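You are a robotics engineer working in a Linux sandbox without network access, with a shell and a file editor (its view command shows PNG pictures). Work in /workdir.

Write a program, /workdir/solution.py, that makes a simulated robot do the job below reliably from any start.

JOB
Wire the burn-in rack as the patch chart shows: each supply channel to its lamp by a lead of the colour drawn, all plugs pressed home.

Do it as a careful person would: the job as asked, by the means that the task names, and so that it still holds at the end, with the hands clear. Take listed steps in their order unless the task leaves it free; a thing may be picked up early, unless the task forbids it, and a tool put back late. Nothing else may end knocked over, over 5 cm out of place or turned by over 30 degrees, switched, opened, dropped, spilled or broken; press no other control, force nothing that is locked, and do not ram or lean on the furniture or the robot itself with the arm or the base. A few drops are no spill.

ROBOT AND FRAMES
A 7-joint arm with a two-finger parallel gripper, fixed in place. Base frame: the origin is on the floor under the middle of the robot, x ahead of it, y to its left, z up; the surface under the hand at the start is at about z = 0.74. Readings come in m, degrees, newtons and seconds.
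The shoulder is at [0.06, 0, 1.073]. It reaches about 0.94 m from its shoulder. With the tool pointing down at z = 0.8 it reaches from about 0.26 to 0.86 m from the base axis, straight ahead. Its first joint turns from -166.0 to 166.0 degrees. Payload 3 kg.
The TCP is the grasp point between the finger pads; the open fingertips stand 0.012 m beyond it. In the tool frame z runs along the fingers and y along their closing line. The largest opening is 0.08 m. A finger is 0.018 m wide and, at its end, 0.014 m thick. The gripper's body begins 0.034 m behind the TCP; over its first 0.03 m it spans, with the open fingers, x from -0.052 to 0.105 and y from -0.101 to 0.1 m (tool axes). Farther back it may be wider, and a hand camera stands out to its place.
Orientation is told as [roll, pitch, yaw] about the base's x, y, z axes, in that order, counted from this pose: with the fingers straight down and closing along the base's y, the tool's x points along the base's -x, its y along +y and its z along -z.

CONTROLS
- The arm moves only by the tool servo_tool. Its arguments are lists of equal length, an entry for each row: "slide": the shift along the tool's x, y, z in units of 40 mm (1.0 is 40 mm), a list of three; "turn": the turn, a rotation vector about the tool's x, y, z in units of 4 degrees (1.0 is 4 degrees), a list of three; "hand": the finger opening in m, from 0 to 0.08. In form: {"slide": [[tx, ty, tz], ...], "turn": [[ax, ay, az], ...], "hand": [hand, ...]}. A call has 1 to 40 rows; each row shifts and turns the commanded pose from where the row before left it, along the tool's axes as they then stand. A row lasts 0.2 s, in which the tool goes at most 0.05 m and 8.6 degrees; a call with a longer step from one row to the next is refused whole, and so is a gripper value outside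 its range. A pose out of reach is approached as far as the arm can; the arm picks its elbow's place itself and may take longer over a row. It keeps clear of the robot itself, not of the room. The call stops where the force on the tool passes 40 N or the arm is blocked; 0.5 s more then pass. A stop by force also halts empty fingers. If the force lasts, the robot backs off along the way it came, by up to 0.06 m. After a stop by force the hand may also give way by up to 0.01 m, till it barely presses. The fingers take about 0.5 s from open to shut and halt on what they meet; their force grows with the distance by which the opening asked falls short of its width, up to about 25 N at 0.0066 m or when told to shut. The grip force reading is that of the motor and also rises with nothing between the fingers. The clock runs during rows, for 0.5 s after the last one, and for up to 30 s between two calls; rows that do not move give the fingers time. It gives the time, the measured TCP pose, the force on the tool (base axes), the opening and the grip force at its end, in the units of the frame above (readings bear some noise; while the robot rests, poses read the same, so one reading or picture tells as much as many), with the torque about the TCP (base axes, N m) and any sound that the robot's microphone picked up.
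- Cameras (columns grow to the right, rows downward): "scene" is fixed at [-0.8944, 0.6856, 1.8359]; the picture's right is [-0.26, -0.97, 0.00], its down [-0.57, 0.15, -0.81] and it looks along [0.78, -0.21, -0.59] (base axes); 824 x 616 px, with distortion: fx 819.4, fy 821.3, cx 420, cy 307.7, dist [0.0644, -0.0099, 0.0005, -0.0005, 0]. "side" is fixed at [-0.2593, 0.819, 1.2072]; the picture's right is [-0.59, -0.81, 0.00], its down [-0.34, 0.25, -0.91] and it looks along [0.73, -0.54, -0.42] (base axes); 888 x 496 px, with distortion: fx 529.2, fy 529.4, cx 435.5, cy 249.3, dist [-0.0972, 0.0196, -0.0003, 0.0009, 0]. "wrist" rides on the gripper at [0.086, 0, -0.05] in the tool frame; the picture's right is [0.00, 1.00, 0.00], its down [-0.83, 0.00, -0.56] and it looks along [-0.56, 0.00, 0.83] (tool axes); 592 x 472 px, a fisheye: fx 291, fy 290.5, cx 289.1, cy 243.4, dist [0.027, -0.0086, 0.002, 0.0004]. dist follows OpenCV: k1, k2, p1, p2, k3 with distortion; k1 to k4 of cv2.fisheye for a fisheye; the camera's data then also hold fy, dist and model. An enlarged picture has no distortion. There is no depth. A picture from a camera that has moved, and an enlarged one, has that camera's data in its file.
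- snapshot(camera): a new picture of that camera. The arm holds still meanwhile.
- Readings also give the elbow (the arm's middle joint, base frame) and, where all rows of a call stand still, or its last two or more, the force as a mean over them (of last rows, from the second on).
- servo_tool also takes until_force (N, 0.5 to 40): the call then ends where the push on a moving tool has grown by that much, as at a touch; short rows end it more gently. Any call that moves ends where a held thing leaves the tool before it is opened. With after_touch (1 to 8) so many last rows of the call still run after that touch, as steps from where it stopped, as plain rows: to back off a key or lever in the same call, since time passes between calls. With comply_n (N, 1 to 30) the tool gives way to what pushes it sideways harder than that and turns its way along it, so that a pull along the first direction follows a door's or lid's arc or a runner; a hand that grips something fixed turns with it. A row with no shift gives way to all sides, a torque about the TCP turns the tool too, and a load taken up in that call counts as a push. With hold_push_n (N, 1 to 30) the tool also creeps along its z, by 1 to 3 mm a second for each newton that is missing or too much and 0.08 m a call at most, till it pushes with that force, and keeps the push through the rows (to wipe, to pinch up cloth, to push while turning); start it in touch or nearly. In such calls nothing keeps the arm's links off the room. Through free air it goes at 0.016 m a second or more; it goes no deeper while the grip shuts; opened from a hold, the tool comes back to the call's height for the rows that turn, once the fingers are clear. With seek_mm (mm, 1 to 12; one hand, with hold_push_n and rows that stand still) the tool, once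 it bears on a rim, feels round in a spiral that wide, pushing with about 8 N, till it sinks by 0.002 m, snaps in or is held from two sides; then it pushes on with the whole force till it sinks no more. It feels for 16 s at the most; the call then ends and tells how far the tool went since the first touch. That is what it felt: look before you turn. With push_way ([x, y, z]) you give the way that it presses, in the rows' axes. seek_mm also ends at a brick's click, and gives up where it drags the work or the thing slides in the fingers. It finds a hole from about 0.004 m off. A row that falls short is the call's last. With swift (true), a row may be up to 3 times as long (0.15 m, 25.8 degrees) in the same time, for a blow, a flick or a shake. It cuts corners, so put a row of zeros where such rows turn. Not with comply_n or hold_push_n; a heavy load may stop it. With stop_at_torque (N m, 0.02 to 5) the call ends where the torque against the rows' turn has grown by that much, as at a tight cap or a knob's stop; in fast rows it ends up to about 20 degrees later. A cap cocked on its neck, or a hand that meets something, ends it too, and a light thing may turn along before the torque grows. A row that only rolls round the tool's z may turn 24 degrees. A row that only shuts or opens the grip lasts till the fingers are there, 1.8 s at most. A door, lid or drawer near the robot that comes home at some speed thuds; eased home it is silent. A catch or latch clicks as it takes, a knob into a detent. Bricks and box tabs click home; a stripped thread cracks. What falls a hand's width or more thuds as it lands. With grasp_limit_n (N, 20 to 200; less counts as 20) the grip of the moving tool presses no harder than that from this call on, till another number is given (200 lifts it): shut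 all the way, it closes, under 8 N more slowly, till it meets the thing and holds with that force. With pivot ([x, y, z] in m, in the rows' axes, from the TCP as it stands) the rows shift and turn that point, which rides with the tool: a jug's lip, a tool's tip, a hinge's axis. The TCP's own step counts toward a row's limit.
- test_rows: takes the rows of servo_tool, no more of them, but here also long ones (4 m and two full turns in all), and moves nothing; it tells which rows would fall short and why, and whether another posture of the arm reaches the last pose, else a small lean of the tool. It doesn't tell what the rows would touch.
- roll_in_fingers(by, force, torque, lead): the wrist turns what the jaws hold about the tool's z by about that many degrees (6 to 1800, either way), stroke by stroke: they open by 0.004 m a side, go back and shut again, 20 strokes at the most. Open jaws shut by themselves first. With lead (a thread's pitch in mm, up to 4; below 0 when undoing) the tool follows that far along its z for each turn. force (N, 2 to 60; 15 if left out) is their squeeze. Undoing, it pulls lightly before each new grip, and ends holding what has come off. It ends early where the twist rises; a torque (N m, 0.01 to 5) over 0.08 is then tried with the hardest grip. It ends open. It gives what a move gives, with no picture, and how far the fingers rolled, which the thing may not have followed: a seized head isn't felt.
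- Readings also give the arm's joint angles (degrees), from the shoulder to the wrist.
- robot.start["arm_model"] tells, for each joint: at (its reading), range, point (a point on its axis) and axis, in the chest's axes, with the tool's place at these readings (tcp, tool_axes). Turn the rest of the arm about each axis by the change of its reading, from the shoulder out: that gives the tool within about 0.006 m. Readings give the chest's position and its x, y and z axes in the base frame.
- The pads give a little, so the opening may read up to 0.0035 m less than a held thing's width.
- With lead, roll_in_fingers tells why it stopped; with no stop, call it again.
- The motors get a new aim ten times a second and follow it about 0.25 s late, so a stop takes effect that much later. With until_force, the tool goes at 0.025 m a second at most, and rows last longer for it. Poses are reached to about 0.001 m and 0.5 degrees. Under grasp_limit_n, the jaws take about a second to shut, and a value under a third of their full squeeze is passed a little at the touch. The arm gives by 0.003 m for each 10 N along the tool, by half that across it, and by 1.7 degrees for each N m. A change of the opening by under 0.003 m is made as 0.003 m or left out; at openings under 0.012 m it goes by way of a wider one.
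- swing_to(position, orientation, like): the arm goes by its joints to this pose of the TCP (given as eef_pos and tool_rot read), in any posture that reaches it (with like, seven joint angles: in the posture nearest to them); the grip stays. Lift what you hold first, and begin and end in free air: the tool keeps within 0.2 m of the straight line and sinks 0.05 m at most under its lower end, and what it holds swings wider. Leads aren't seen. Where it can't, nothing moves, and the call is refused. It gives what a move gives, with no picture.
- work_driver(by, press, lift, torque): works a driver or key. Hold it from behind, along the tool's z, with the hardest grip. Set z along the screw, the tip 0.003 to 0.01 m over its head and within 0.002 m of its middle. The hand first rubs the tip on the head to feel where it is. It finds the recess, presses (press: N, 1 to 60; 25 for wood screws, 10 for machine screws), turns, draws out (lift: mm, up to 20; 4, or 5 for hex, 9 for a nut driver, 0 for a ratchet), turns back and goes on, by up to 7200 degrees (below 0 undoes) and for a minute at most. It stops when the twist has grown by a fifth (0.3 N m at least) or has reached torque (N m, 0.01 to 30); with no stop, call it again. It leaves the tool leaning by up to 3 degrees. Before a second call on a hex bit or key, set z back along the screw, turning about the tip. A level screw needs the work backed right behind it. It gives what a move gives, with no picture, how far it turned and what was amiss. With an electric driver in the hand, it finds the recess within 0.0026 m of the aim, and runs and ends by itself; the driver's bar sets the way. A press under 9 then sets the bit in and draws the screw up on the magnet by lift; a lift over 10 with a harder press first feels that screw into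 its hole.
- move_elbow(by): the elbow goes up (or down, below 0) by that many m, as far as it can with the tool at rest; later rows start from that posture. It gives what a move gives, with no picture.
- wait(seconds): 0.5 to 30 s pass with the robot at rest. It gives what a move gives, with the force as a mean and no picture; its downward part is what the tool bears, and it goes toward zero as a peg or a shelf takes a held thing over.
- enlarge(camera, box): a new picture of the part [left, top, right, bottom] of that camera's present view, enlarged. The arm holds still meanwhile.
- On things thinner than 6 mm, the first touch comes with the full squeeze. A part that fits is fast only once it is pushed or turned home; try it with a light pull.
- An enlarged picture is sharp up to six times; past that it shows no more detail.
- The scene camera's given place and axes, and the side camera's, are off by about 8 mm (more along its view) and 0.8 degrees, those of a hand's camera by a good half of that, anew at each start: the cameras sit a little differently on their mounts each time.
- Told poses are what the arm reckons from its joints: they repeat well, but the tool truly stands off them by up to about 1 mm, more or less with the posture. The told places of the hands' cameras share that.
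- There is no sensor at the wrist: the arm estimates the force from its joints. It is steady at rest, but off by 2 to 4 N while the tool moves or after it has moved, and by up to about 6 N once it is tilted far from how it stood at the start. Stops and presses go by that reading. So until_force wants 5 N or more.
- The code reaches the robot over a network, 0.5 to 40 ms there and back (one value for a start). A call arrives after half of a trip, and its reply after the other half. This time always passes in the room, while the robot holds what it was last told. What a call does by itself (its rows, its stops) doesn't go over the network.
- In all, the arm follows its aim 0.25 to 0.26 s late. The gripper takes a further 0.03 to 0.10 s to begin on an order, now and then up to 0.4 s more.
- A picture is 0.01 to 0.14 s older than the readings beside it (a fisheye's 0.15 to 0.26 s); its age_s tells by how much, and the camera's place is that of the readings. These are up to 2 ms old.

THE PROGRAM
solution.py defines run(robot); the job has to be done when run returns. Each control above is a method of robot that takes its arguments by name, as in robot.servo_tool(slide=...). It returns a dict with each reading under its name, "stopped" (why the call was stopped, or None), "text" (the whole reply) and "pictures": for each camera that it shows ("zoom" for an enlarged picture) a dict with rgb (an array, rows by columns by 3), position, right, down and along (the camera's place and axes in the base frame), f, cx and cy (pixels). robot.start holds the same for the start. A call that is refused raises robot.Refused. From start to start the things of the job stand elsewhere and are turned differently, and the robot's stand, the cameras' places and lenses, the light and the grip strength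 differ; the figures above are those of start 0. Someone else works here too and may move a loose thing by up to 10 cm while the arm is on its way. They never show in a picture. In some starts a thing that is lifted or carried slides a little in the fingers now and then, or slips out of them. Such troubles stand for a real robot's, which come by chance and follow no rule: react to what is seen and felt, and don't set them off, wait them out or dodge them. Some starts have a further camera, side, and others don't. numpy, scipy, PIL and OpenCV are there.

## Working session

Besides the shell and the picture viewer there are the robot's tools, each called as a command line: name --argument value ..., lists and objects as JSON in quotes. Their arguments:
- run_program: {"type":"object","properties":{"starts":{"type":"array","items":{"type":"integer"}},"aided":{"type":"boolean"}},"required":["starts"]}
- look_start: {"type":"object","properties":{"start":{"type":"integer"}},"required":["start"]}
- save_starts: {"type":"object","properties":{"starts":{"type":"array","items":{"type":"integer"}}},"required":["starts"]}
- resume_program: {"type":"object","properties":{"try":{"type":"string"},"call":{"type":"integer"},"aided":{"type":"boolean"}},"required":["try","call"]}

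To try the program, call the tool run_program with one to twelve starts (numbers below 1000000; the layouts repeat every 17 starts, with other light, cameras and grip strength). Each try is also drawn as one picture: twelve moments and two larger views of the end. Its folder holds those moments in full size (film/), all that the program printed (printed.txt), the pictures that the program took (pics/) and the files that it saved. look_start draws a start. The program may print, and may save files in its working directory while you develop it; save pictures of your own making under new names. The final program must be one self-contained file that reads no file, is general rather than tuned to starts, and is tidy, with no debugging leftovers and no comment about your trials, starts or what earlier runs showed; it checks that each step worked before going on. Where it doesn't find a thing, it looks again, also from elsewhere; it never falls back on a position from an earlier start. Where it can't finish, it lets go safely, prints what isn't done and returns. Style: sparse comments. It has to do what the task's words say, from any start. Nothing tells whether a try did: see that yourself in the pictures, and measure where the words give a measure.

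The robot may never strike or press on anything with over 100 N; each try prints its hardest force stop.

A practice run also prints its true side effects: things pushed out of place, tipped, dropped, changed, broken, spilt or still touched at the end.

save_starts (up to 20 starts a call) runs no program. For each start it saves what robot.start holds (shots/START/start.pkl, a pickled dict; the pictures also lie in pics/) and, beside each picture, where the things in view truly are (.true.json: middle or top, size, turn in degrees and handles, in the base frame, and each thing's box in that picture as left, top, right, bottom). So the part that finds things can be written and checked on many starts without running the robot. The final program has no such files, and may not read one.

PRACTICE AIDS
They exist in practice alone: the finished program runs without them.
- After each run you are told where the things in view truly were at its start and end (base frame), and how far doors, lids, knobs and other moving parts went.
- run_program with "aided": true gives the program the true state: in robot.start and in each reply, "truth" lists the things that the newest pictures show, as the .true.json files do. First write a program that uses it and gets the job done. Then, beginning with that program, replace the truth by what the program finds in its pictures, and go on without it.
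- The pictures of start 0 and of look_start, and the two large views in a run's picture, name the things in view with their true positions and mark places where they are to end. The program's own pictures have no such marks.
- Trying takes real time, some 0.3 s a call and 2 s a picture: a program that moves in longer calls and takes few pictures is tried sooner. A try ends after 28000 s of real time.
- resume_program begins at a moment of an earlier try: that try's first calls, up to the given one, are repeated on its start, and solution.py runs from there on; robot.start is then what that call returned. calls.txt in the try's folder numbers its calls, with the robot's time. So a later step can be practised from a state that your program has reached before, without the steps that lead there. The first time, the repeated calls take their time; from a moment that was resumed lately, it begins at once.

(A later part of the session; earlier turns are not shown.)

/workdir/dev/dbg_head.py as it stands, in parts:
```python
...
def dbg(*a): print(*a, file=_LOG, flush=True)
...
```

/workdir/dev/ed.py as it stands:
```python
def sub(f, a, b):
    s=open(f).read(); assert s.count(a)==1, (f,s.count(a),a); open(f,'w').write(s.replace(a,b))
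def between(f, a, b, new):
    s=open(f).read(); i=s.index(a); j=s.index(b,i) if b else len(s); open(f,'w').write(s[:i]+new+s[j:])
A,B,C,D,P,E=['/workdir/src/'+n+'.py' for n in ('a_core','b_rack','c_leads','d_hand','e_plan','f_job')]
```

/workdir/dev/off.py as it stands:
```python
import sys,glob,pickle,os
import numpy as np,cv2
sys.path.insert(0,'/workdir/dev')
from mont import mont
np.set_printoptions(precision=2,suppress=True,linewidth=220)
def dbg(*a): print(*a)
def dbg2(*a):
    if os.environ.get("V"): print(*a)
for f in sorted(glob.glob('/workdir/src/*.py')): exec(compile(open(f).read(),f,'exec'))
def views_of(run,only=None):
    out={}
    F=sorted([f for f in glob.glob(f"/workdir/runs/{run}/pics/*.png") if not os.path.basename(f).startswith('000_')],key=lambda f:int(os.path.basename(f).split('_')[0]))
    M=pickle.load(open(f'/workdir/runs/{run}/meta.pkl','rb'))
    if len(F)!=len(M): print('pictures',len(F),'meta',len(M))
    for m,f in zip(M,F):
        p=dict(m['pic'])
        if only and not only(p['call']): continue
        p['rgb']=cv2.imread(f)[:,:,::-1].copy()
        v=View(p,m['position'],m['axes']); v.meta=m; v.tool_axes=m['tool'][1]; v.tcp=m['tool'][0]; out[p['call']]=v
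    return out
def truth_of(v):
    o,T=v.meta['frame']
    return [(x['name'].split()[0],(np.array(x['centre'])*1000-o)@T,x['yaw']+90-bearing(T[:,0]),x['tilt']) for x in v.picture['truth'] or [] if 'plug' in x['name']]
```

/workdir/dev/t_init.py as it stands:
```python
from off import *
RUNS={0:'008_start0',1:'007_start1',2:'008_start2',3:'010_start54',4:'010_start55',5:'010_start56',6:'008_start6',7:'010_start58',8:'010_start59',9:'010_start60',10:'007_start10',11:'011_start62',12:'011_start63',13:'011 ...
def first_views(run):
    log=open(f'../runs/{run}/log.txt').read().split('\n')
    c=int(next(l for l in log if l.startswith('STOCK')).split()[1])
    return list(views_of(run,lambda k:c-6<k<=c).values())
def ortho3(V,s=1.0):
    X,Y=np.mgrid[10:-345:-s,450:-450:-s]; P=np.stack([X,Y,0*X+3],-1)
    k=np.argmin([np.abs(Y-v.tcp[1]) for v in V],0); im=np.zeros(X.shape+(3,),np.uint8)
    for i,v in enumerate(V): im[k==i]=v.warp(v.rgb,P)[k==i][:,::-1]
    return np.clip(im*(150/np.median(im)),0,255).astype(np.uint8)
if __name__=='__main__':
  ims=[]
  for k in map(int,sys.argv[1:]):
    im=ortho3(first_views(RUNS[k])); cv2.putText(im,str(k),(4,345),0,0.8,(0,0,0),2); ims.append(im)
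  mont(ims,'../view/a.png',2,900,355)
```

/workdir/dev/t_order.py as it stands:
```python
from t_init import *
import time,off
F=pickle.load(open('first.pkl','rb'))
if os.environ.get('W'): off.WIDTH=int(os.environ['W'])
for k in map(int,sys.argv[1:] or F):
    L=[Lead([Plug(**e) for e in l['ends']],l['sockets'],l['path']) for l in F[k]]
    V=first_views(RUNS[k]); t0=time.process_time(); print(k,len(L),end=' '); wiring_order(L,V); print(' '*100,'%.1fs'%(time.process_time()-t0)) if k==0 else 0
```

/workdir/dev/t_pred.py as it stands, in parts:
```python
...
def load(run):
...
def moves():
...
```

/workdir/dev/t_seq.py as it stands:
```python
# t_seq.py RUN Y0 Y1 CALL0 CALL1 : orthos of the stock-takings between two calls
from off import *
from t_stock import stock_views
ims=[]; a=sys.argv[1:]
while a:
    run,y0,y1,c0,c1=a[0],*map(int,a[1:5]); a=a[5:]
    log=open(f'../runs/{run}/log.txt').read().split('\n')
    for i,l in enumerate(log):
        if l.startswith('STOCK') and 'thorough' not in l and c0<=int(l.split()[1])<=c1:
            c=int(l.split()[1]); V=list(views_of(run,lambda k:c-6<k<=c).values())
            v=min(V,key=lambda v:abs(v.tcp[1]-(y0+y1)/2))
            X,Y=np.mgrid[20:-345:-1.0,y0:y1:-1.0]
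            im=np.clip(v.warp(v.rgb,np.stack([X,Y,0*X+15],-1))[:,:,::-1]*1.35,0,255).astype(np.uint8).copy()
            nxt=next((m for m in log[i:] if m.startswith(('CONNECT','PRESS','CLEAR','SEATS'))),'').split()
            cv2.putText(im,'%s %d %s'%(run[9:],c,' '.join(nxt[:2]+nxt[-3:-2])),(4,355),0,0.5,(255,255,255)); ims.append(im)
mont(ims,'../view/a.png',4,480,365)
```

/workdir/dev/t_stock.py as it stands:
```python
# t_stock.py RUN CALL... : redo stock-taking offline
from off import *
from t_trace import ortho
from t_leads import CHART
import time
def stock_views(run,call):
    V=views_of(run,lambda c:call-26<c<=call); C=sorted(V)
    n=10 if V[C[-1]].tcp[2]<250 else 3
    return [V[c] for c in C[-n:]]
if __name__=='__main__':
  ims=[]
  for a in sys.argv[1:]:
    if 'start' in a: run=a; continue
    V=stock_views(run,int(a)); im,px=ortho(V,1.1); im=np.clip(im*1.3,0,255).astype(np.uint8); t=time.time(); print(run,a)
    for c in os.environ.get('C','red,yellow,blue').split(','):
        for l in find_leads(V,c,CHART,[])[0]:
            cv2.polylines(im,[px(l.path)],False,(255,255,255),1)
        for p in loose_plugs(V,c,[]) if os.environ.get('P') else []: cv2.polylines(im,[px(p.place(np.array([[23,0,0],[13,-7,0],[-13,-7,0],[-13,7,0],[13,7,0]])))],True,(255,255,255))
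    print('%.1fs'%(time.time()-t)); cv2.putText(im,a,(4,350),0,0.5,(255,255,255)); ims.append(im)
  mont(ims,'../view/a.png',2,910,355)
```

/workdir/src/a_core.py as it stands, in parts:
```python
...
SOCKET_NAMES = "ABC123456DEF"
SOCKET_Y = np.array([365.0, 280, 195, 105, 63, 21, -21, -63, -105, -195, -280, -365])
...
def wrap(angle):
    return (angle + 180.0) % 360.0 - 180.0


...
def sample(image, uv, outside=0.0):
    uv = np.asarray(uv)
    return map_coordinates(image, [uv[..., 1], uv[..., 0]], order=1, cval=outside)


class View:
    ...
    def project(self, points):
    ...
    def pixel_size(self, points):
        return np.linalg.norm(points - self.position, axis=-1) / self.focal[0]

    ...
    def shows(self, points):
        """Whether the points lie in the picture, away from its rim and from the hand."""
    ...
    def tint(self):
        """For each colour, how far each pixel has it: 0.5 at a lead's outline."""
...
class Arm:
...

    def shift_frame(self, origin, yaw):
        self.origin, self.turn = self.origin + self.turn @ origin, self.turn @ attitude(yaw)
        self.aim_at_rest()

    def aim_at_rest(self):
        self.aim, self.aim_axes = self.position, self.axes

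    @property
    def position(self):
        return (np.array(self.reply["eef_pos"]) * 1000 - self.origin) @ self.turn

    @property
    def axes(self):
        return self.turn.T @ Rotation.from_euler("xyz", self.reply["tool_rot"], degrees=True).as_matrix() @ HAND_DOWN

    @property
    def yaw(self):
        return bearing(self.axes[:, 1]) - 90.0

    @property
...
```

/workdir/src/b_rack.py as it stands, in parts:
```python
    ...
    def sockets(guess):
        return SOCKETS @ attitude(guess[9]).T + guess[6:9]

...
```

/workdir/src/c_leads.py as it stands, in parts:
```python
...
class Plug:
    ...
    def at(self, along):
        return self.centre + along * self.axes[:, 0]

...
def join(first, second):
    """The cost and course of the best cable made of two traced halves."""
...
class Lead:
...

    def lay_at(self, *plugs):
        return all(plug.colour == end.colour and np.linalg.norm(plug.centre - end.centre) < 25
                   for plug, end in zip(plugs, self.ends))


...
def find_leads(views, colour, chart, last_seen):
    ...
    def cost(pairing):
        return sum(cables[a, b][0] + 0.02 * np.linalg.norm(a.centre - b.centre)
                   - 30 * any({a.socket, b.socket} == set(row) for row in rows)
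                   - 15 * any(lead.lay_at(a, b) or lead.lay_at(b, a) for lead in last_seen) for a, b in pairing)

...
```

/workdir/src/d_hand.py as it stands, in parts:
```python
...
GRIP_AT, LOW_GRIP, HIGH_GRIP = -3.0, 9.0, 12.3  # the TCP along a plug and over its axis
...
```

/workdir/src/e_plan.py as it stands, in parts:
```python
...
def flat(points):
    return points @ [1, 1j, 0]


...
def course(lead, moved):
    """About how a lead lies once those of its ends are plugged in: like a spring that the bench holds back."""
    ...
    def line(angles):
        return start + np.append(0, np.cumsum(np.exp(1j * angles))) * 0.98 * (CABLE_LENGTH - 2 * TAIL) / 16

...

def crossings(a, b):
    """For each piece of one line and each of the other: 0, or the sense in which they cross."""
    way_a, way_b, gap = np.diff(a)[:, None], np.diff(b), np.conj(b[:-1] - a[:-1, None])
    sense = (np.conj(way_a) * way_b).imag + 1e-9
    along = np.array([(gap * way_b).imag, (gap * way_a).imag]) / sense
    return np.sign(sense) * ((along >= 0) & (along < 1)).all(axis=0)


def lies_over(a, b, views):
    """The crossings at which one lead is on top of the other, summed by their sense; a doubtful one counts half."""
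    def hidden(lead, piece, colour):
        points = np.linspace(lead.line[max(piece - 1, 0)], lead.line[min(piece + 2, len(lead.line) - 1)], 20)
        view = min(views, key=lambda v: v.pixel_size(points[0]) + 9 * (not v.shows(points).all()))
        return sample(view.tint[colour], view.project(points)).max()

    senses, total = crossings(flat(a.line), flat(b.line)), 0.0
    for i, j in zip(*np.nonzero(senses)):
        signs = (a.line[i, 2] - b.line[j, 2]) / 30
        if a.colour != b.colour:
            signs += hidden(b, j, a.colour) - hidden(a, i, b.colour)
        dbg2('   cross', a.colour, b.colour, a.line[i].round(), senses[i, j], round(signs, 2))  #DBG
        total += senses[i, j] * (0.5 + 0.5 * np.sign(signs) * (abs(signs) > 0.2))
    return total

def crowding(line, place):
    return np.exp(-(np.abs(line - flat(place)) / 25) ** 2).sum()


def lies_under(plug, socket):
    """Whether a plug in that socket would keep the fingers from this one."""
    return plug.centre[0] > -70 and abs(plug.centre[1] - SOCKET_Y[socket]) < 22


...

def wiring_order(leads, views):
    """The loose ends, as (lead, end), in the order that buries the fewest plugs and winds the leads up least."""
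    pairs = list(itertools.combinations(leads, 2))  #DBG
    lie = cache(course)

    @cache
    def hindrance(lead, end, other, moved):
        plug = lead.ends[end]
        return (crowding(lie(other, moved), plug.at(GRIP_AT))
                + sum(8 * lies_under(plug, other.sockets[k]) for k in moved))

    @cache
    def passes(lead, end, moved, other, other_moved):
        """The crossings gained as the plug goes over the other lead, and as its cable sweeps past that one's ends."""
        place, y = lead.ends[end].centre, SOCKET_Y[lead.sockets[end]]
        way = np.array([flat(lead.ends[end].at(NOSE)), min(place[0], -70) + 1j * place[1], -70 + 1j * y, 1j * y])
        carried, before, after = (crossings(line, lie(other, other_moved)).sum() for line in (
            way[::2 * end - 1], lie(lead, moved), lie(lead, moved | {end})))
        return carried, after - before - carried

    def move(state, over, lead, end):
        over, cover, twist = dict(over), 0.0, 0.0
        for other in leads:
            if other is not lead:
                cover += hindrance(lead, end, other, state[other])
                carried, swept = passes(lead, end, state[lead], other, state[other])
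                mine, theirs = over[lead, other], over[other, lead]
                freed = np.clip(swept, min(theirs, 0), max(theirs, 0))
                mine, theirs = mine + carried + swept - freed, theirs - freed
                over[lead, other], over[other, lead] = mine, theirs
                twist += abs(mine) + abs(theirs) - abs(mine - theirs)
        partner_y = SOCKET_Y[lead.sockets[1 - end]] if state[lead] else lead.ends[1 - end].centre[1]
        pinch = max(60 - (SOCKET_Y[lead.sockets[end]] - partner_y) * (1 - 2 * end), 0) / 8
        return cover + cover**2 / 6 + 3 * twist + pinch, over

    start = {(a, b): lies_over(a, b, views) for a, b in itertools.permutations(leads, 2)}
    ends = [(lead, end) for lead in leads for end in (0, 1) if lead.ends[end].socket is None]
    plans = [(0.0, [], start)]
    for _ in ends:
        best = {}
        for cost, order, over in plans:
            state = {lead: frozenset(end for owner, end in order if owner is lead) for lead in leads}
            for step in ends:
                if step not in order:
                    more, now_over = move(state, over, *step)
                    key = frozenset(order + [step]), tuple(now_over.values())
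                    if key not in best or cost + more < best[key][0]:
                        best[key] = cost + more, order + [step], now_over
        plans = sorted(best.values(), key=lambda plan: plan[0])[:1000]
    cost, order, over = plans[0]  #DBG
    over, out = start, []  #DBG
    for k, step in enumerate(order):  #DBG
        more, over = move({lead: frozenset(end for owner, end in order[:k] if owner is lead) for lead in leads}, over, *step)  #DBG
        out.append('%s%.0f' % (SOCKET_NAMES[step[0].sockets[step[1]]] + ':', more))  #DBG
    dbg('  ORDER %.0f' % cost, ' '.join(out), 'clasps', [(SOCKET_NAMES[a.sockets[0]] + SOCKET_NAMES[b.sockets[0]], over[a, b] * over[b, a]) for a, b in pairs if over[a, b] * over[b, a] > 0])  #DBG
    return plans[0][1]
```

View /workdir/view/a.png

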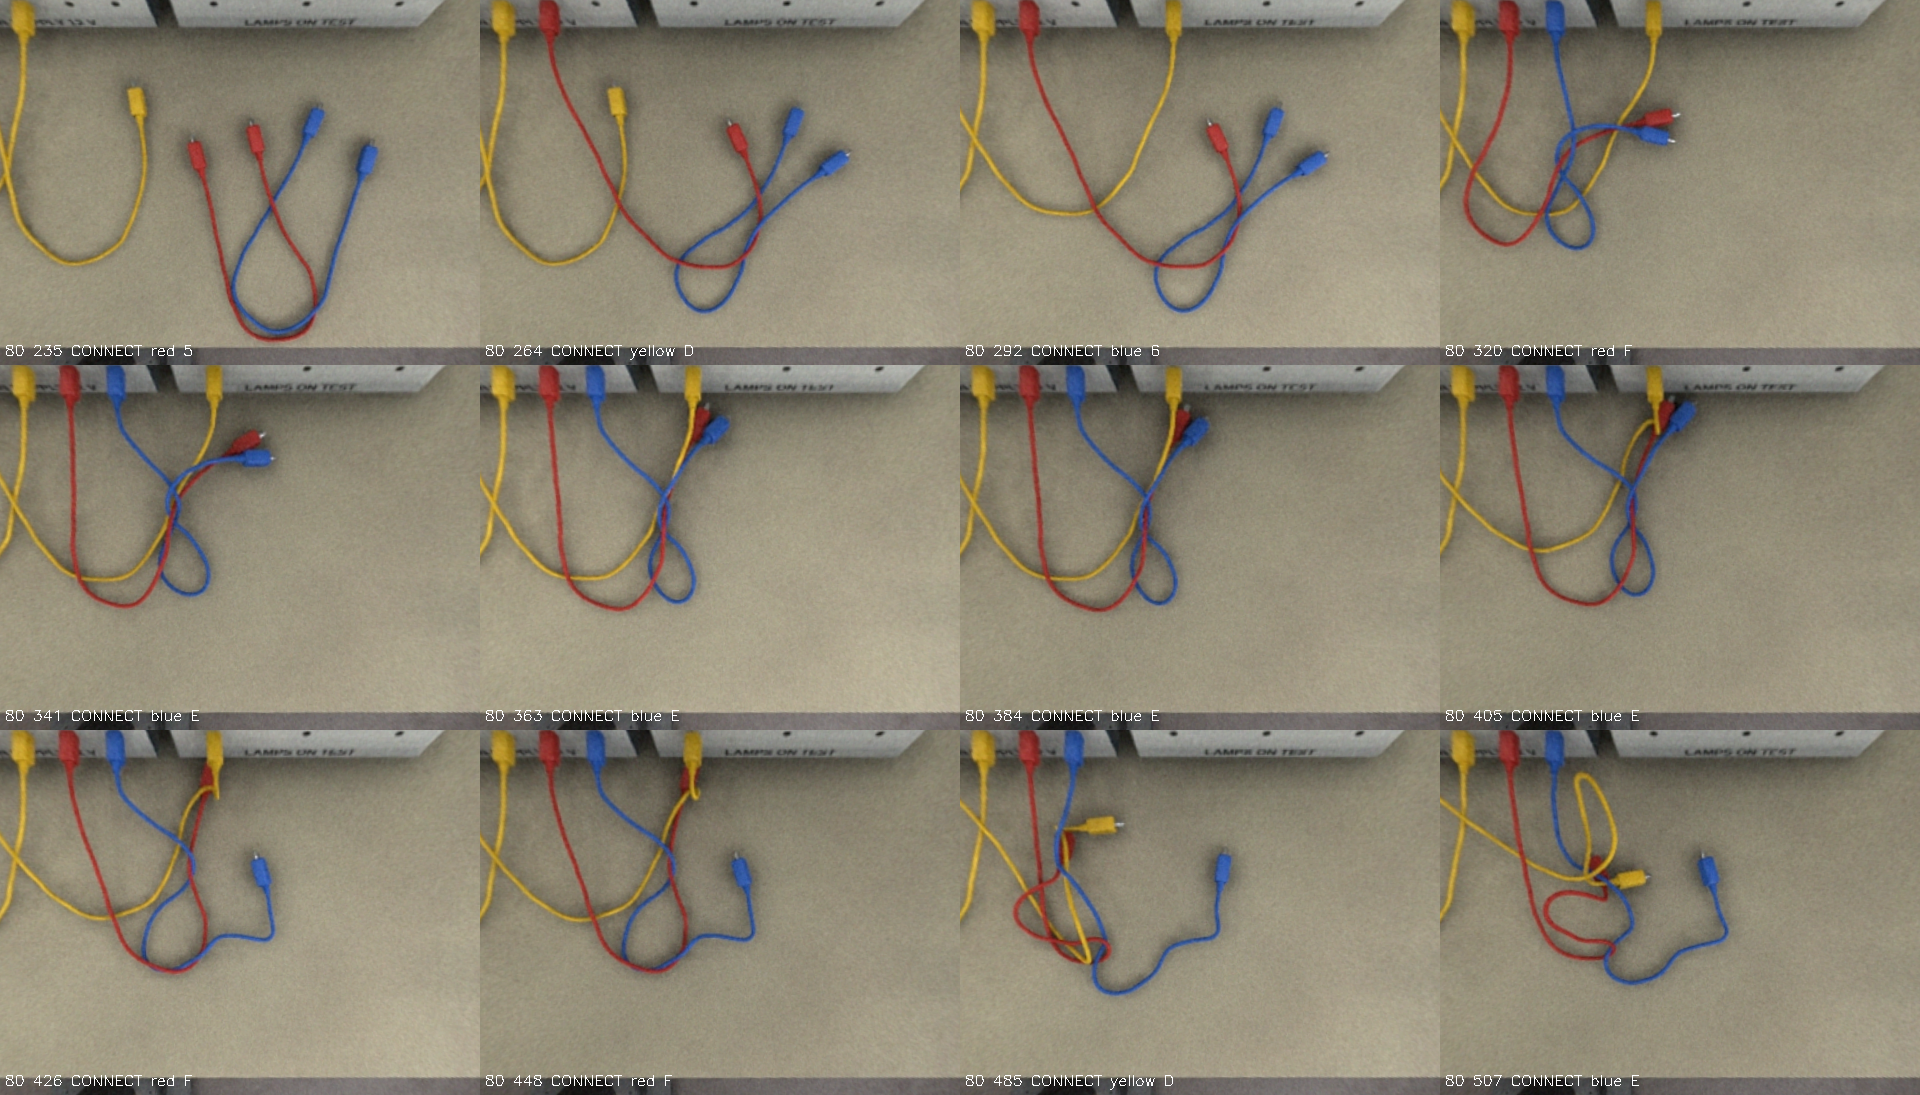

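```bash
cd /workdir/dev && grep -n "^   yellow\|^STOCK\|UNPLUG" ../runs/012_start68/log.txt | sed -n '1,24p' | cut -c1-200; grep -A12 "CONNECT red \[ -8[78]" ../runs/012_start70/log.txt | grep -v "^  #"; grep -A9 "CONNECT blue \[ -4[67]" ../runs/012_start84/log.txt | grep -v "^  #"; python t_seq.py 012_start68 280 -200 190 275 012_start70 20 -460 95 190
```

```text
22:STOCK 35
24:   yellow ['-115,80,6/14 0.81', '-102,19,6/14 0.80', '-90,-43,5/-4 0.79', '-99,-104,6/-9 0.78'] [25, 37, 117]
33:STOCK 49 thorough
35:   yellow ['-102,20,5/14 0.76', '-115,80,5/14 0.76', '-91,-43,5/-4 0.75', '-99,-104,6/-9 0.74'] [24, 33, 117]
65:STOCK 77
67:   yellow ['C-0.9 0.82', '-100,17,6/28 0.80', '-90,-43,5/-7 0.78', '-99,-104,5/-8 0.75'] [2, 43, 354]
97:STOCK 105
99:   yellow ['C-1.0 0.82', '4-0.9 0.84', '-99,-104,5/-14 0.77', '-83,-40,6/-43 0.74'] [-32, 195, 608]
131:STOCK 135
133:   yellow ['C-1.2 0.84', '3-1.2 0.84', '4-0.9 0.82', '-99,-104,5/-17 0.77'] [-31, 46, 173]
164:STOCK 164
166:   yellow ['C-1.2 0.82', '3-0.8 0.84', '4-0.8 0.77', '-99,-104,5/-17 0.76'] [-23, 56, 178]
197:STOCK 193
199:   yellow ['C-0.9 0.83', '3-0.9 0.82', '4-0.8 0.78', 'D-0.9 0.72'] [-50, 51, 359]
229:STOCK 221
231:   yellow ['C-1.0 0.82', '3-1.0 0.83', '4-0.7 0.79', 'D-0.7 0.73'] [-43, 58, 356]
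262:STOCK 250
264:   yellow ['C-1.1 0.83', '3-0.9 0.82', '4-0.8 0.78', 'D-0.9 0.74'] [58, 235, 356]
266:UNPLUG C [-14.06 195.26  41.93]
282:STOCK 267
284:   yellow ['3-1.0 0.83', '4-0.9 0.78', 'D-0.8 0.75', '-93,107,6/-20 0.83'] [15, 41, 323]
315:STOCK 296
317:   yellow ['3-1.2 0.82', '4-1.2 0.76', 'D-0.5 0.71', '-93,107,6/-20 0.80'] [-9, 61, 331]
347:STOCK 324
CONNECT red [ -87.54 -212.95    7.33] F try 1
  inspect 127 [ -87.71 -212.63    8.02] yaw -75 pitch -5 [0.84, 0.91, 0.86, 0.8] 
  grasp [ -88.48 -209.74   17.27] slide [0. 0. 0.] cost inf clutter 2542
  ASIDE [-71.28  67.28   5.68] yaw -58 slide [ 29.33 -47.7    0.  ] cost 39.6 to [-115.   -317.95    7.  ]
CONNECT blue [ -47.28 -394.18    6.5 ] E try 1
  inspect 352 [ -47.17 -393.41    7.61] yaw -48 pitch -0 [0.89, 0.94, 0.85, 0.91] 
  grasp [ -49.18 -391.19   16.61] slide [0. 0. 0.] cost inf clutter 1258
  ASIDE [-34.33  37.98   6.09] yaw -18 slide [-20.7  -18.54  11.5 ] cost 21.6 to [-160.   -304.18    7.  ]
```

View /workdir/view/a.png

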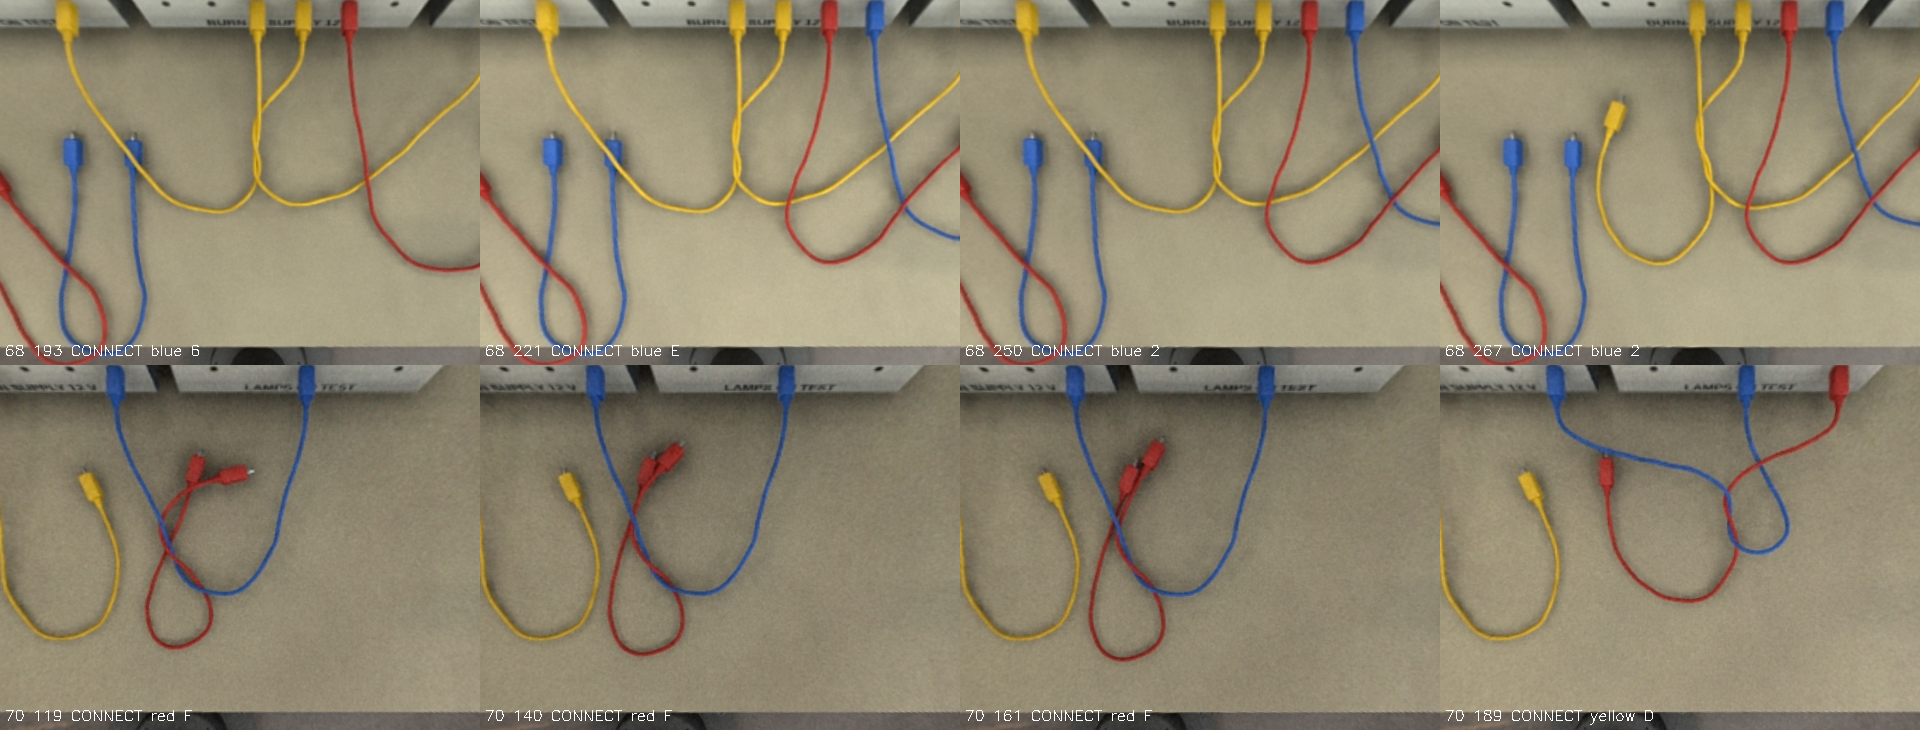

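```bash
cd /workdir/dev && python - <<'EOF'
from ed import *
between(P,"def crossings","def crowding",'''def crossings(a, b):
    """Where two lines cross, as (piece of the one, piece of the other, sense)."""
    way_a, way_b, gap = np.diff(a)[:, None], np.diff(b), np.conj(b[:-1] - a[:-1, None])
    sense = (np.conj(way_a) * way_b).imag + 1e-9
    along = np.array([(gap * way_b).imag, (gap * way_a).imag]) / sense
    return [(i, j, np.sign(sense[i, j])) for i, j in np.argwhere(((along >= 0) & (along < 1)).all(axis=0))]


def underneath(a, i, b, j, views):
    """How likely that piece of one lead is under that piece of another."""
    def hidden(lead, piece, colour):
        points = np.linspace(lead.line[max(piece - 1, 0)], lead.line[min(piece + 2, len(lead.line) - 1)], 20)
        view = min(views, key=lambda v: v.pixel_size(points[0]) + 9 * (not v.shows(points).all()))
        return sample(view.tint[colour], view.project(points)).max()

    signs = (b.line[j, 2] - a.line[i, 2]) / 30
    if a.colour != b.colour:
        signs += hidden(a, i, b.colour) - hidden(b, j, a.colour)
    return float(signs > 0) if abs(signs) > 0.2 else 0.5


''')
between(P,"def wiring_order",None,'''def wiring_order(leads, views):
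    """The loose ends, as (lead, end), in the order that buries, drags and winds up the other leads least."""
    lie = cache(course)

    @cache
    def cover(lead, end, other, other_moved):
        plug = lead.ends[end]
        return (crowding(lie(other, other_moved), plug.at(GRIP_AT))
                + sum(8 * lies_under(plug, other.sockets[k]) for k in other_moved))

    @cache
    def pull(lead, end, moved, other, other_moved, crossed):
        """The cost of drawing a lead along beneath another, and their crossings after it, told from both."""
        before, after = lie(lead, moved), lie(lead, moved | {end})
        fresh, kept, cost = crossings(after, lie(other, other_moved)), [], 0.0
        loose = [k * len(after) for k in (0, 1) if other.ends[k].socket is None and k not in other_moved]
        for i, j, sense, under in crossed:
            cost += under * abs(after[i] - before[i]) / 12 * sum(np.exp(-abs(j - k) / 20) for k in loose)
            slid, same = min([(abs(c[0] - i) + abs(c[1] - j), c) for c in fresh if c[2] == sense] + [(45, ())])
            if same:
                fresh.remove(same)
                kept.append((*same, under))
            else:
                cost += under * 9 * np.exp(-abs(i - end * len(after)) / 30)
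        kept += [(*crossing, 0.0) for crossing in fresh]
        return cost, tuple(kept), tuple((j, i, -sense, 1 - under) for i, j, sense, under in kept)

    def move(order, crossed, lead, end):
        moved = {owner: frozenset(k for done, k in order if done is owner) for owner in leads}
        crossed, crowd, cost = dict(crossed), 0.0, 0.0
        for other in leads:
            if other is not lead:
                drag, crossed[lead, other], crossed[other, lead] = pull(
                    lead, end, moved[lead], other, moved[other], crossed[lead, other])
                crowd, cost = crowd + cover(lead, end, other, moved[other]), cost + drag
        partner_y = SOCKET_Y[lead.sockets[1 - end]] if moved[lead] else lead.ends[1 - end].centre[1]
        pinch = max(60 - (SOCKET_Y[lead.sockets[end]] - partner_y) * (1 - 2 * end), 0) / 8
        move.parts = crowd + crowd**2 / 6, cost, pinch  #DBG
        return cost + crowd + crowd**2 / 6 + pinch, crossed

    start = {(a, b): tuple((i, j, sense, underneath(a, i, b, j, views))
                           for i, j, sense in crossings(flat(a.line), flat(b.line)))
             for a, b in itertools.permutations(leads, 2)}
    ends = [(lead, end) for lead in leads for end in (0, 1) if lead.ends[end].socket is None]
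    plans = [(0.0, [], start)]
    for _ in ends:
        best = {}
        for (cost, order, crossed), step in itertools.product(plans, ends):
            if step not in order:
                more, now_crossed = move(order, crossed, *step)
                key = frozenset(order + [step]), tuple(now_crossed.values())
                if key not in best or cost + more < best[key][0]:
                    best[key] = cost + more, order + [step], now_crossed
        plans = sorted(best.values(), key=lambda plan: plan[0])[:1000]
    cost, order, _ = plans[0]  #DBG
    over, out = start, []  #DBG
    for k, step in enumerate(order):  #DBG
        more, over = move(order[:k], over, *step)  #DBG
        out.append(SOCKET_NAMES[step[0].sockets[step[1]]] + ''.join('%s%.0f' % t for t in zip('cdp', move.parts) if t[1] > 0.5))  #DBG
    dbg('  ORDER %.0f' % cost, ' '.join(out))  #DBG
    return plans[0][1]
''')
sub(P,"slid, same = min(","_, same = min(")
sub(C,'''    def lay_at(self, *plugs):''','''    @property
    def seen_wired(self):
        return all(plug.socket == socket and plug.score > 0 for plug, socket in zip(self.ends, self.sockets))

    def lay_at(self, *plugs):''')
sub(C,'''                   - 15 * any(lead.lay_at(a, b) or lead.lay_at(b, a) for lead in last_seen) for a, b in pairing)''','''                   - sum(300 if lead.seen_wired else 15 for lead in last_seen if lead.lay_at(a, b) or lead.lay_at(b, a))
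                   for a, b in pairing)''')
EOF
grep -n "\.loose" ../src/*.py; time python t_order.py
```

```text
0 6   ORDER 31 2d10 A Cc2d5 4 1c3 B 3c2 5d3 Dc1d1 F 6c3 Ec1
                                                                                                     1.2s
1 6   ORDER 33 2d2 1d12 B F Ec1d1p4 D 5c1d2 Ac1d5 Cc3 3 6 4c1
2 6   ORDER 27 3 Fd4 6 Ec6 5 Dc3 4d4 2d3 Cd5 Ac1 1c1 B
3 6   ORDER 7 4d2 2 1 B A Cc2 3 5 Dd1 6 E Fc1
4 6   ORDER 16 4 2 Cc7d1 1 B Dd3 6 5c1 Fc4 E Ac1 3
5 6   ORDER 31 Ac3 4 Cd5 2 Fc1 3d1 5c5 Dc6 6 1c2 Bc2 Ec6
6 6   ORDER 37 1 B Ad5 Cc1 2c13d1 4 Fd3 3 5 Dc1 6c13 E
7 6   ORDER 17 3 5 Ec1 Dc1d1 4 F 2c5 Cd1 1 B Ad6 6c1
8 6   ORDER 15 5 6 E A F 3 Dc2 C 4c2 2c2 1c2 Bc5
9 6   ORDER 10 3 5 6 E F D 4d5 2 Cd1 1 Ad1 Bc2
10 6   ORDER 21 6 E A Fd4 Dc2d5 C 4 3c3 2c4 1 B 5c2
11 6   ORDER 13 4 2 Cc3d1 1 B Ac1 3 5 Dd1 6 E Fc1d5
12 6   ORDER 16 4 2 1 B A Cc2 3 5d7 Dd1 F 6c4 E
13 6   ORDER 20 2 1 B Ad6 4 Cc3 3c2 5d3 F Dc1 6c5 Ec1
14 6   ORDER 23 Fd12 D 4 2 1 Ad2 Cc1 6d1 5c2d2 E B 3c1
15 6   ORDER 12 4 2 1 B A C 3 5d5 Dd1 Fc1 6c3 Ec1
16 6   ORDER 6 4 2 1 B A C 3c1d3 5 Dd1 6 E F
real	0m23.346s
user	0m21.558s
sys	0m0.289s
```

```bash
cd /workdir/dev && export OMP_NUM_THREADS=1 OPENBLAS_NUM_THREADS=1; timeout 570 python mk_data.py 012 2>&1 | tail; ls data | wc -l
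```

```text
012_start70 15
012_start68 15
012_start81 13
012_start80 20
012_start83 13
012_start84 14
24
```

```bash
cd /workdir/dev && cat > t_drag.py <<'EOF'
from t_pred import *
R=[]; cur=None
for run,s,t,a,b,k in moves():
    if run!=cur: cur=run; 
    V=None
    for o in s['leads']:
        if o is a: continue
        o2=[x for x in t['leads'] if x.sockets==o.sockets]
        loose=[e for e in (0,1) if o.ends[e].socket is None]
        if not o2 or not loose: continue
        d=max(np.linalg.norm(o.ends[e].centre-o2[0].ends[e].centre) for e in loose)
        dy=max(abs(wrap(o.ends[e].yaw-o2[0].ends[e].yaw)) for e in loose)
        X=crossings(flat(a.line),flat(o.line))
        if X and V is None: V=list(views_of(run,lambda c:c in s['calls']).values())
        X=[(i,j,sn,underneath(a,i,o,j,V)) for i,j,sn in X]
        after=course(a,frozenset([k])); before=flat(a.line); n=len(before)
        F=crossings(after,flat(o.line))
        R.append((run[:3]+run[9:],s['call'],SOCKET_NAMES[a.sockets[k]],SOCKET_NAMES[o.sockets[0]],d,dy,[(abs(i-k*n),min(abs(j-e*n) for e in loose),u,round(abs(after[i]-before[i]))) for i,j,sn,u in X],len(F),len(loose)))
pickle.dump(R,open('drag.pkl','wb'))
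EOF
time python t_drag.py; python - <<'EOF'
import pickle
R=pickle.load(open('/workdir/dev/drag.pkl','rb'))
print(len(R))
for r in sorted(R,key=lambda r:-r[4]):
    und=any(x[2]>0 for x in r[6])
    if r[4]>12 or und: print(r[0],r[1],r[2],'o'+r[3],'d%.0f y%.0f'%r[4:6],' '.join('%d/%d%s%d'%(x[0],x[1],'o?U'[int(x[2]*2)],x[3]) for x in r[6]),'>%d'%r[7],end=' | ')
EOF
```

```text
732
0071 80 1 oA d48 y41 46/22o22 32/22U31 28/19U48 15/7U129 >2 | 01280 292 6 o5 d44 y102 13/13U174 29/31U76 51/21U18 55/16o5 >3 | 01167 232 D o5 d42 y2 25/24o91 20/19U91 >1 | 0086 158 1 oA d41 y12 26/34o173 16/25o206 >2 | 01166 383 6 o5 d35 y175 8/12o99 22/35o110 60/35o3 62/32o2 >4 | 01054 120 A oC d29 y66 34/20U162 45/11o86 >0 | 01166 262 6 o5 d27 y54 16/14U139 38/30o69 >2 | 01270 63 6 o5 d25 y80 22/20U136 31/29o112 >2 | 0082 142 6 o5 d24 y76 22/20U137 31/29o112 >2 | 01163 203 6 o5 d20 y58 14/13U165 45/30o87 >2 | 01280 235 5 o6 d15 y36 42/26U158 59/15o29 >0 | 01281 316 6 o5 d9 y63 22/16o121 27/20U97 >1 | 01268 193 6 o5 d9 y61 22/15o117 28/20U84 >1 | 01268 77 4 o3 d8 y36 22/22?86 18/18?87 >0 | 01270 301 2 oC d6 y14 8/19U143 >1 | 0080 126 C o3 d6 y26 30/26?154 47/11o55 >0 | 01060 233 4 oA d6 y30 47/19U73 35/30o155 >0 | 01162 205 6 o5 d5 y21 22/18U136 33/28U117 >2 | 01164 291 E o5 d3 y2 45/15o8 30/19U44 >2 | 01270 273 A oC d3 y33 13/23o244 60/32U51 >1 | 0080 42 2 oB d3 y1 55/19U39 38/35U144 >0 | 0086 306 3 o5 d3 y12 34/20U95 35/20U91 36/20U84 >1 | 01167 204 3 o5 d2 y9 40/30o98 49/21U46 >0 | 01060 205 C oA d2 y5 23/25U56 28/30o52 >2 | 01054 91 2 oC d2 y6 34/25U63 29/20o64 >1 | 01055 175 D o5 d2 y7 22/26U90 15/19o91 >1 | 01059 206 4 oA d2 y7 52/15U22 41/25U77 >0 | 01281 77 2 oC d2 y6 68/51U3 62/45U11 19/31U153 >3 | 01056 63 C oA d2 y6 19/6U86 26/12U78 37/16U58 >2 | 0080 269 6 o5 d2 y5 27/19o101 32/24U92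 >2 | 0082 170 E o5 d2 y3 47/14o7 46/20U5 >2 | 01056 35 4 oA d2 y7 51/8U20 40/18U79 25/18U94 >1 | 01270 91 E o5 d2 y6 47/14U6 47/20U6 >2 | 0082 113 4 oA d2 y6 35/18U104 >2 | 01166 290 E o5 d1 y4 44/17U6 44/20U6 >2 | 01280 521 E o3 d1 y1 58/37?1 51/40U11 50/7o13 >3 | 01270 245 4 oA d1 y6 42/21U100 >2 | 01164 177 C o3 d1 y1 33/30?162 49/15o58 >0 | 01284 288 F o6 d1 y9 16/39U157 >1 | 00710 54 C o3 d1 y2 20/24?162 54/5o24 >0 | 01268 353 A oB d1 y13 21/34U199 >1 | 01059 234 C oA d1 y0 18/13U84 20/14U83 22/17U82 22/16U82 >1 | 0080 297 E o5 d1 y0 43/12o9 31/19U35 >2 | 01284 204 5 o3 d1 y0 21/23o107 30/32U96 >1 | 01281 260 5 o6 d1 y5 47/31o77 52/26U48 >0 | 00710 28 4 o3 d1 y0 40/36?59 17/15?79 >2 | 0082 84 C oA d1 y1 30/21U67 >1 | 0086 278 D o5 d1 y0 32/24U69 27/19o69 >1 | 01284 288 F o3 d1 y0 29/32U158 >1 | 0071 161 4 oA d1 y1 53/20U36 53/22U36 41/34U144 41/36U144 >0 | 01284 316 3 o6 d1 y1 43/40U65 >1 | 01283 260 5 o6 d1 y0 20/25U130 36/21o110 50/8o43 >1 | 01268 135 5 o6 d1 y0 48/31o81 53/27U46 >0 | 01281 344 E o5 d1 y2 45/19U5 >1 | 0071 120 B oA d1 y3 42/16U15 42/19U15 >2 | 01280 521 E o5 d1 y5 51/5o11 38/33U43 37/33U53 36/33U58 34/36o79 >1 | 01164 262 6 o5 d1 y2 25/20o120 30/25U104 >2 | 01283 204 F o6 d1 y1 30/34U132 13/16o145 >3 | 01060 91 5 o3 d1 y2 22/20U86 33/30U87 >2 | 01268 221 E o5 d0 y1 45/18U4 >1 | 01283 148 2 oC d0 y2 29/43U73 >1 | 01281 288 D o5 d0 y0 25/44U67 >1 | 01268 296 C oA d0 y5 27/33U103 >1 | 01177 159 5 o3 d0 y2 22/20U89 33/30U90 >2 | 01281 35 C o3 d0 y1 53/29?87 55/27?73 >0 | 01165 177 C o3 d0 y0 37/16?145 52/1o37 >0 | 01055 147 3 o5 d0 y0 48/30U85 52/25o55 >0 | 0080 98 4 o3 d0 y1 32/31?95 20/20?93 >2 | 01280 264 D o5 d0 y1 17/46U97 >1 | 01284 148 2 oC d0 y1 29/43U68 >1 | 01268 164 D o5 d0 y1 11/51U134 >1 | 01268 267 2 oB d0 y0 54/19U46 38/34U143 >0 | 
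real	0m18.812s
user	0m14.544s
sys	0m1.136s
```

```bash
cd /workdir/dev && python - <<'EOF'
from ed import *
sub(P,"cost += under * abs(after[i] - before[i]) / 12 * sum(np.exp(-abs(j - k) / 20) for k in loose)","cost += under * max(abs(after[i] - before[i]) - 80, 0) / 3 * sum(np.exp(-abs(j - k) / 20) for k in loose)")
sub(P,"under * 9 * np.exp(-abs(i - end * len(after)) / 30)","under * 14 * np.exp(-abs(i - end * len(after)) / 18)")
EOF
cat > t_order2.py <<'EOF'
from t_pred import *
for run,call in zip(sys.argv[1::2],map(int,sys.argv[2::2])):
    for s in load(run):
        if s['call']==call: print(run,call,end=''); wiring_order(s['leads'],list(views_of(run,lambda c:c in s['calls']).values()))
EOF
python t_order.py; python t_order2.py 012_start80 235 012_start80 264 012_start80 292 012_start80 320 012_start70 63 011_start66 262
```

```text
0 6   ORDER 28 5d1 Dc1d6 Fc1 4 2d9 A Cc2 1c3 B 3c2 6c3 Ec1
                                                                                                     1.2s
1 6   ORDER 34 2 1d15 B F Ec1p4 D Ac1d5 Cc3 5c1d3 3 6 4c1
2 6   ORDER 23 3 5d4 6 E Fd5 Dc3 4d3 2d7 C Ac1 1c1 B
3 6   ORDER 6 4d1 2 1 B A Cc2 3 5 Dd2 6 E Fc1
4 6   ORDER 14 2 Cc7 1 B Ac1 4 3d2 D 6 5c1 E Fc3
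5 6   ORDER 29 Ac3 4 Cd3 2 Fc1 3 5c5 Dc6 6 1c2 Bc2 Ec6
6 6   ORDER 36 1 B Ad5 Cc1 2c13d2 4 Fd1 3 5 Dc1 6c13 E
7 6   ORDER 18 3 5 Ec1 Dc1d1 4 2c5 C 1 B F Ad8 6c1
8 6   ORDER 13 5 6 E F 3 Dc2 4c2d2 C 2c2 1 B Ac4
9 6   ORDER 7 3 5 6 E F D 4d4 2 C 1 A Bc2
10 6   ORDER 20 A 4 6 E Fd4 Dc2d2 Cd3 3c3 2c4 1 B 5c2
11 6   ORDER 13 4 2 Cc3d2 1 B Ac1 3 5 D 6 E Fc1d5
12 6   ORDER 18 4 2 1 B A Cc2 3 5d11 D F 6c4 E
13 6   ORDER 19 2 1 B Ad8 4 Cc3 3c2 5d1 D F 6c5 Ec1
14 6   ORDER 26 Fd11 D 4 2 1 Ad4 Cc1 3c1 6 5c7 E B
15 6   ORDER 9 4 2 1 B A C 3 5d3 D Fc1 6c3 Ec1
16 6   ORDER 3 4 2 1 B A C 3c1d1 5 Dd1 6 E F
012_start80 235  ORDER 17 5d11 Dd1 F 6c4 E
012_start80 264  ORDER 21 Dc1d1 Fd14 6c2 Ec3
012_start80 292  ORDER 20 Fd15 6c3 Ec2
012_start80 320  ORDER 28 Ec10d15 Fc3
012_start70 63  ORDER 23 5d3 6 E Fd5 Dc3 4d3 2d6 C Ac1 1c1 B
011_start66 262  ORDER 19 Fc1d6 6 5c12 Ec1
```

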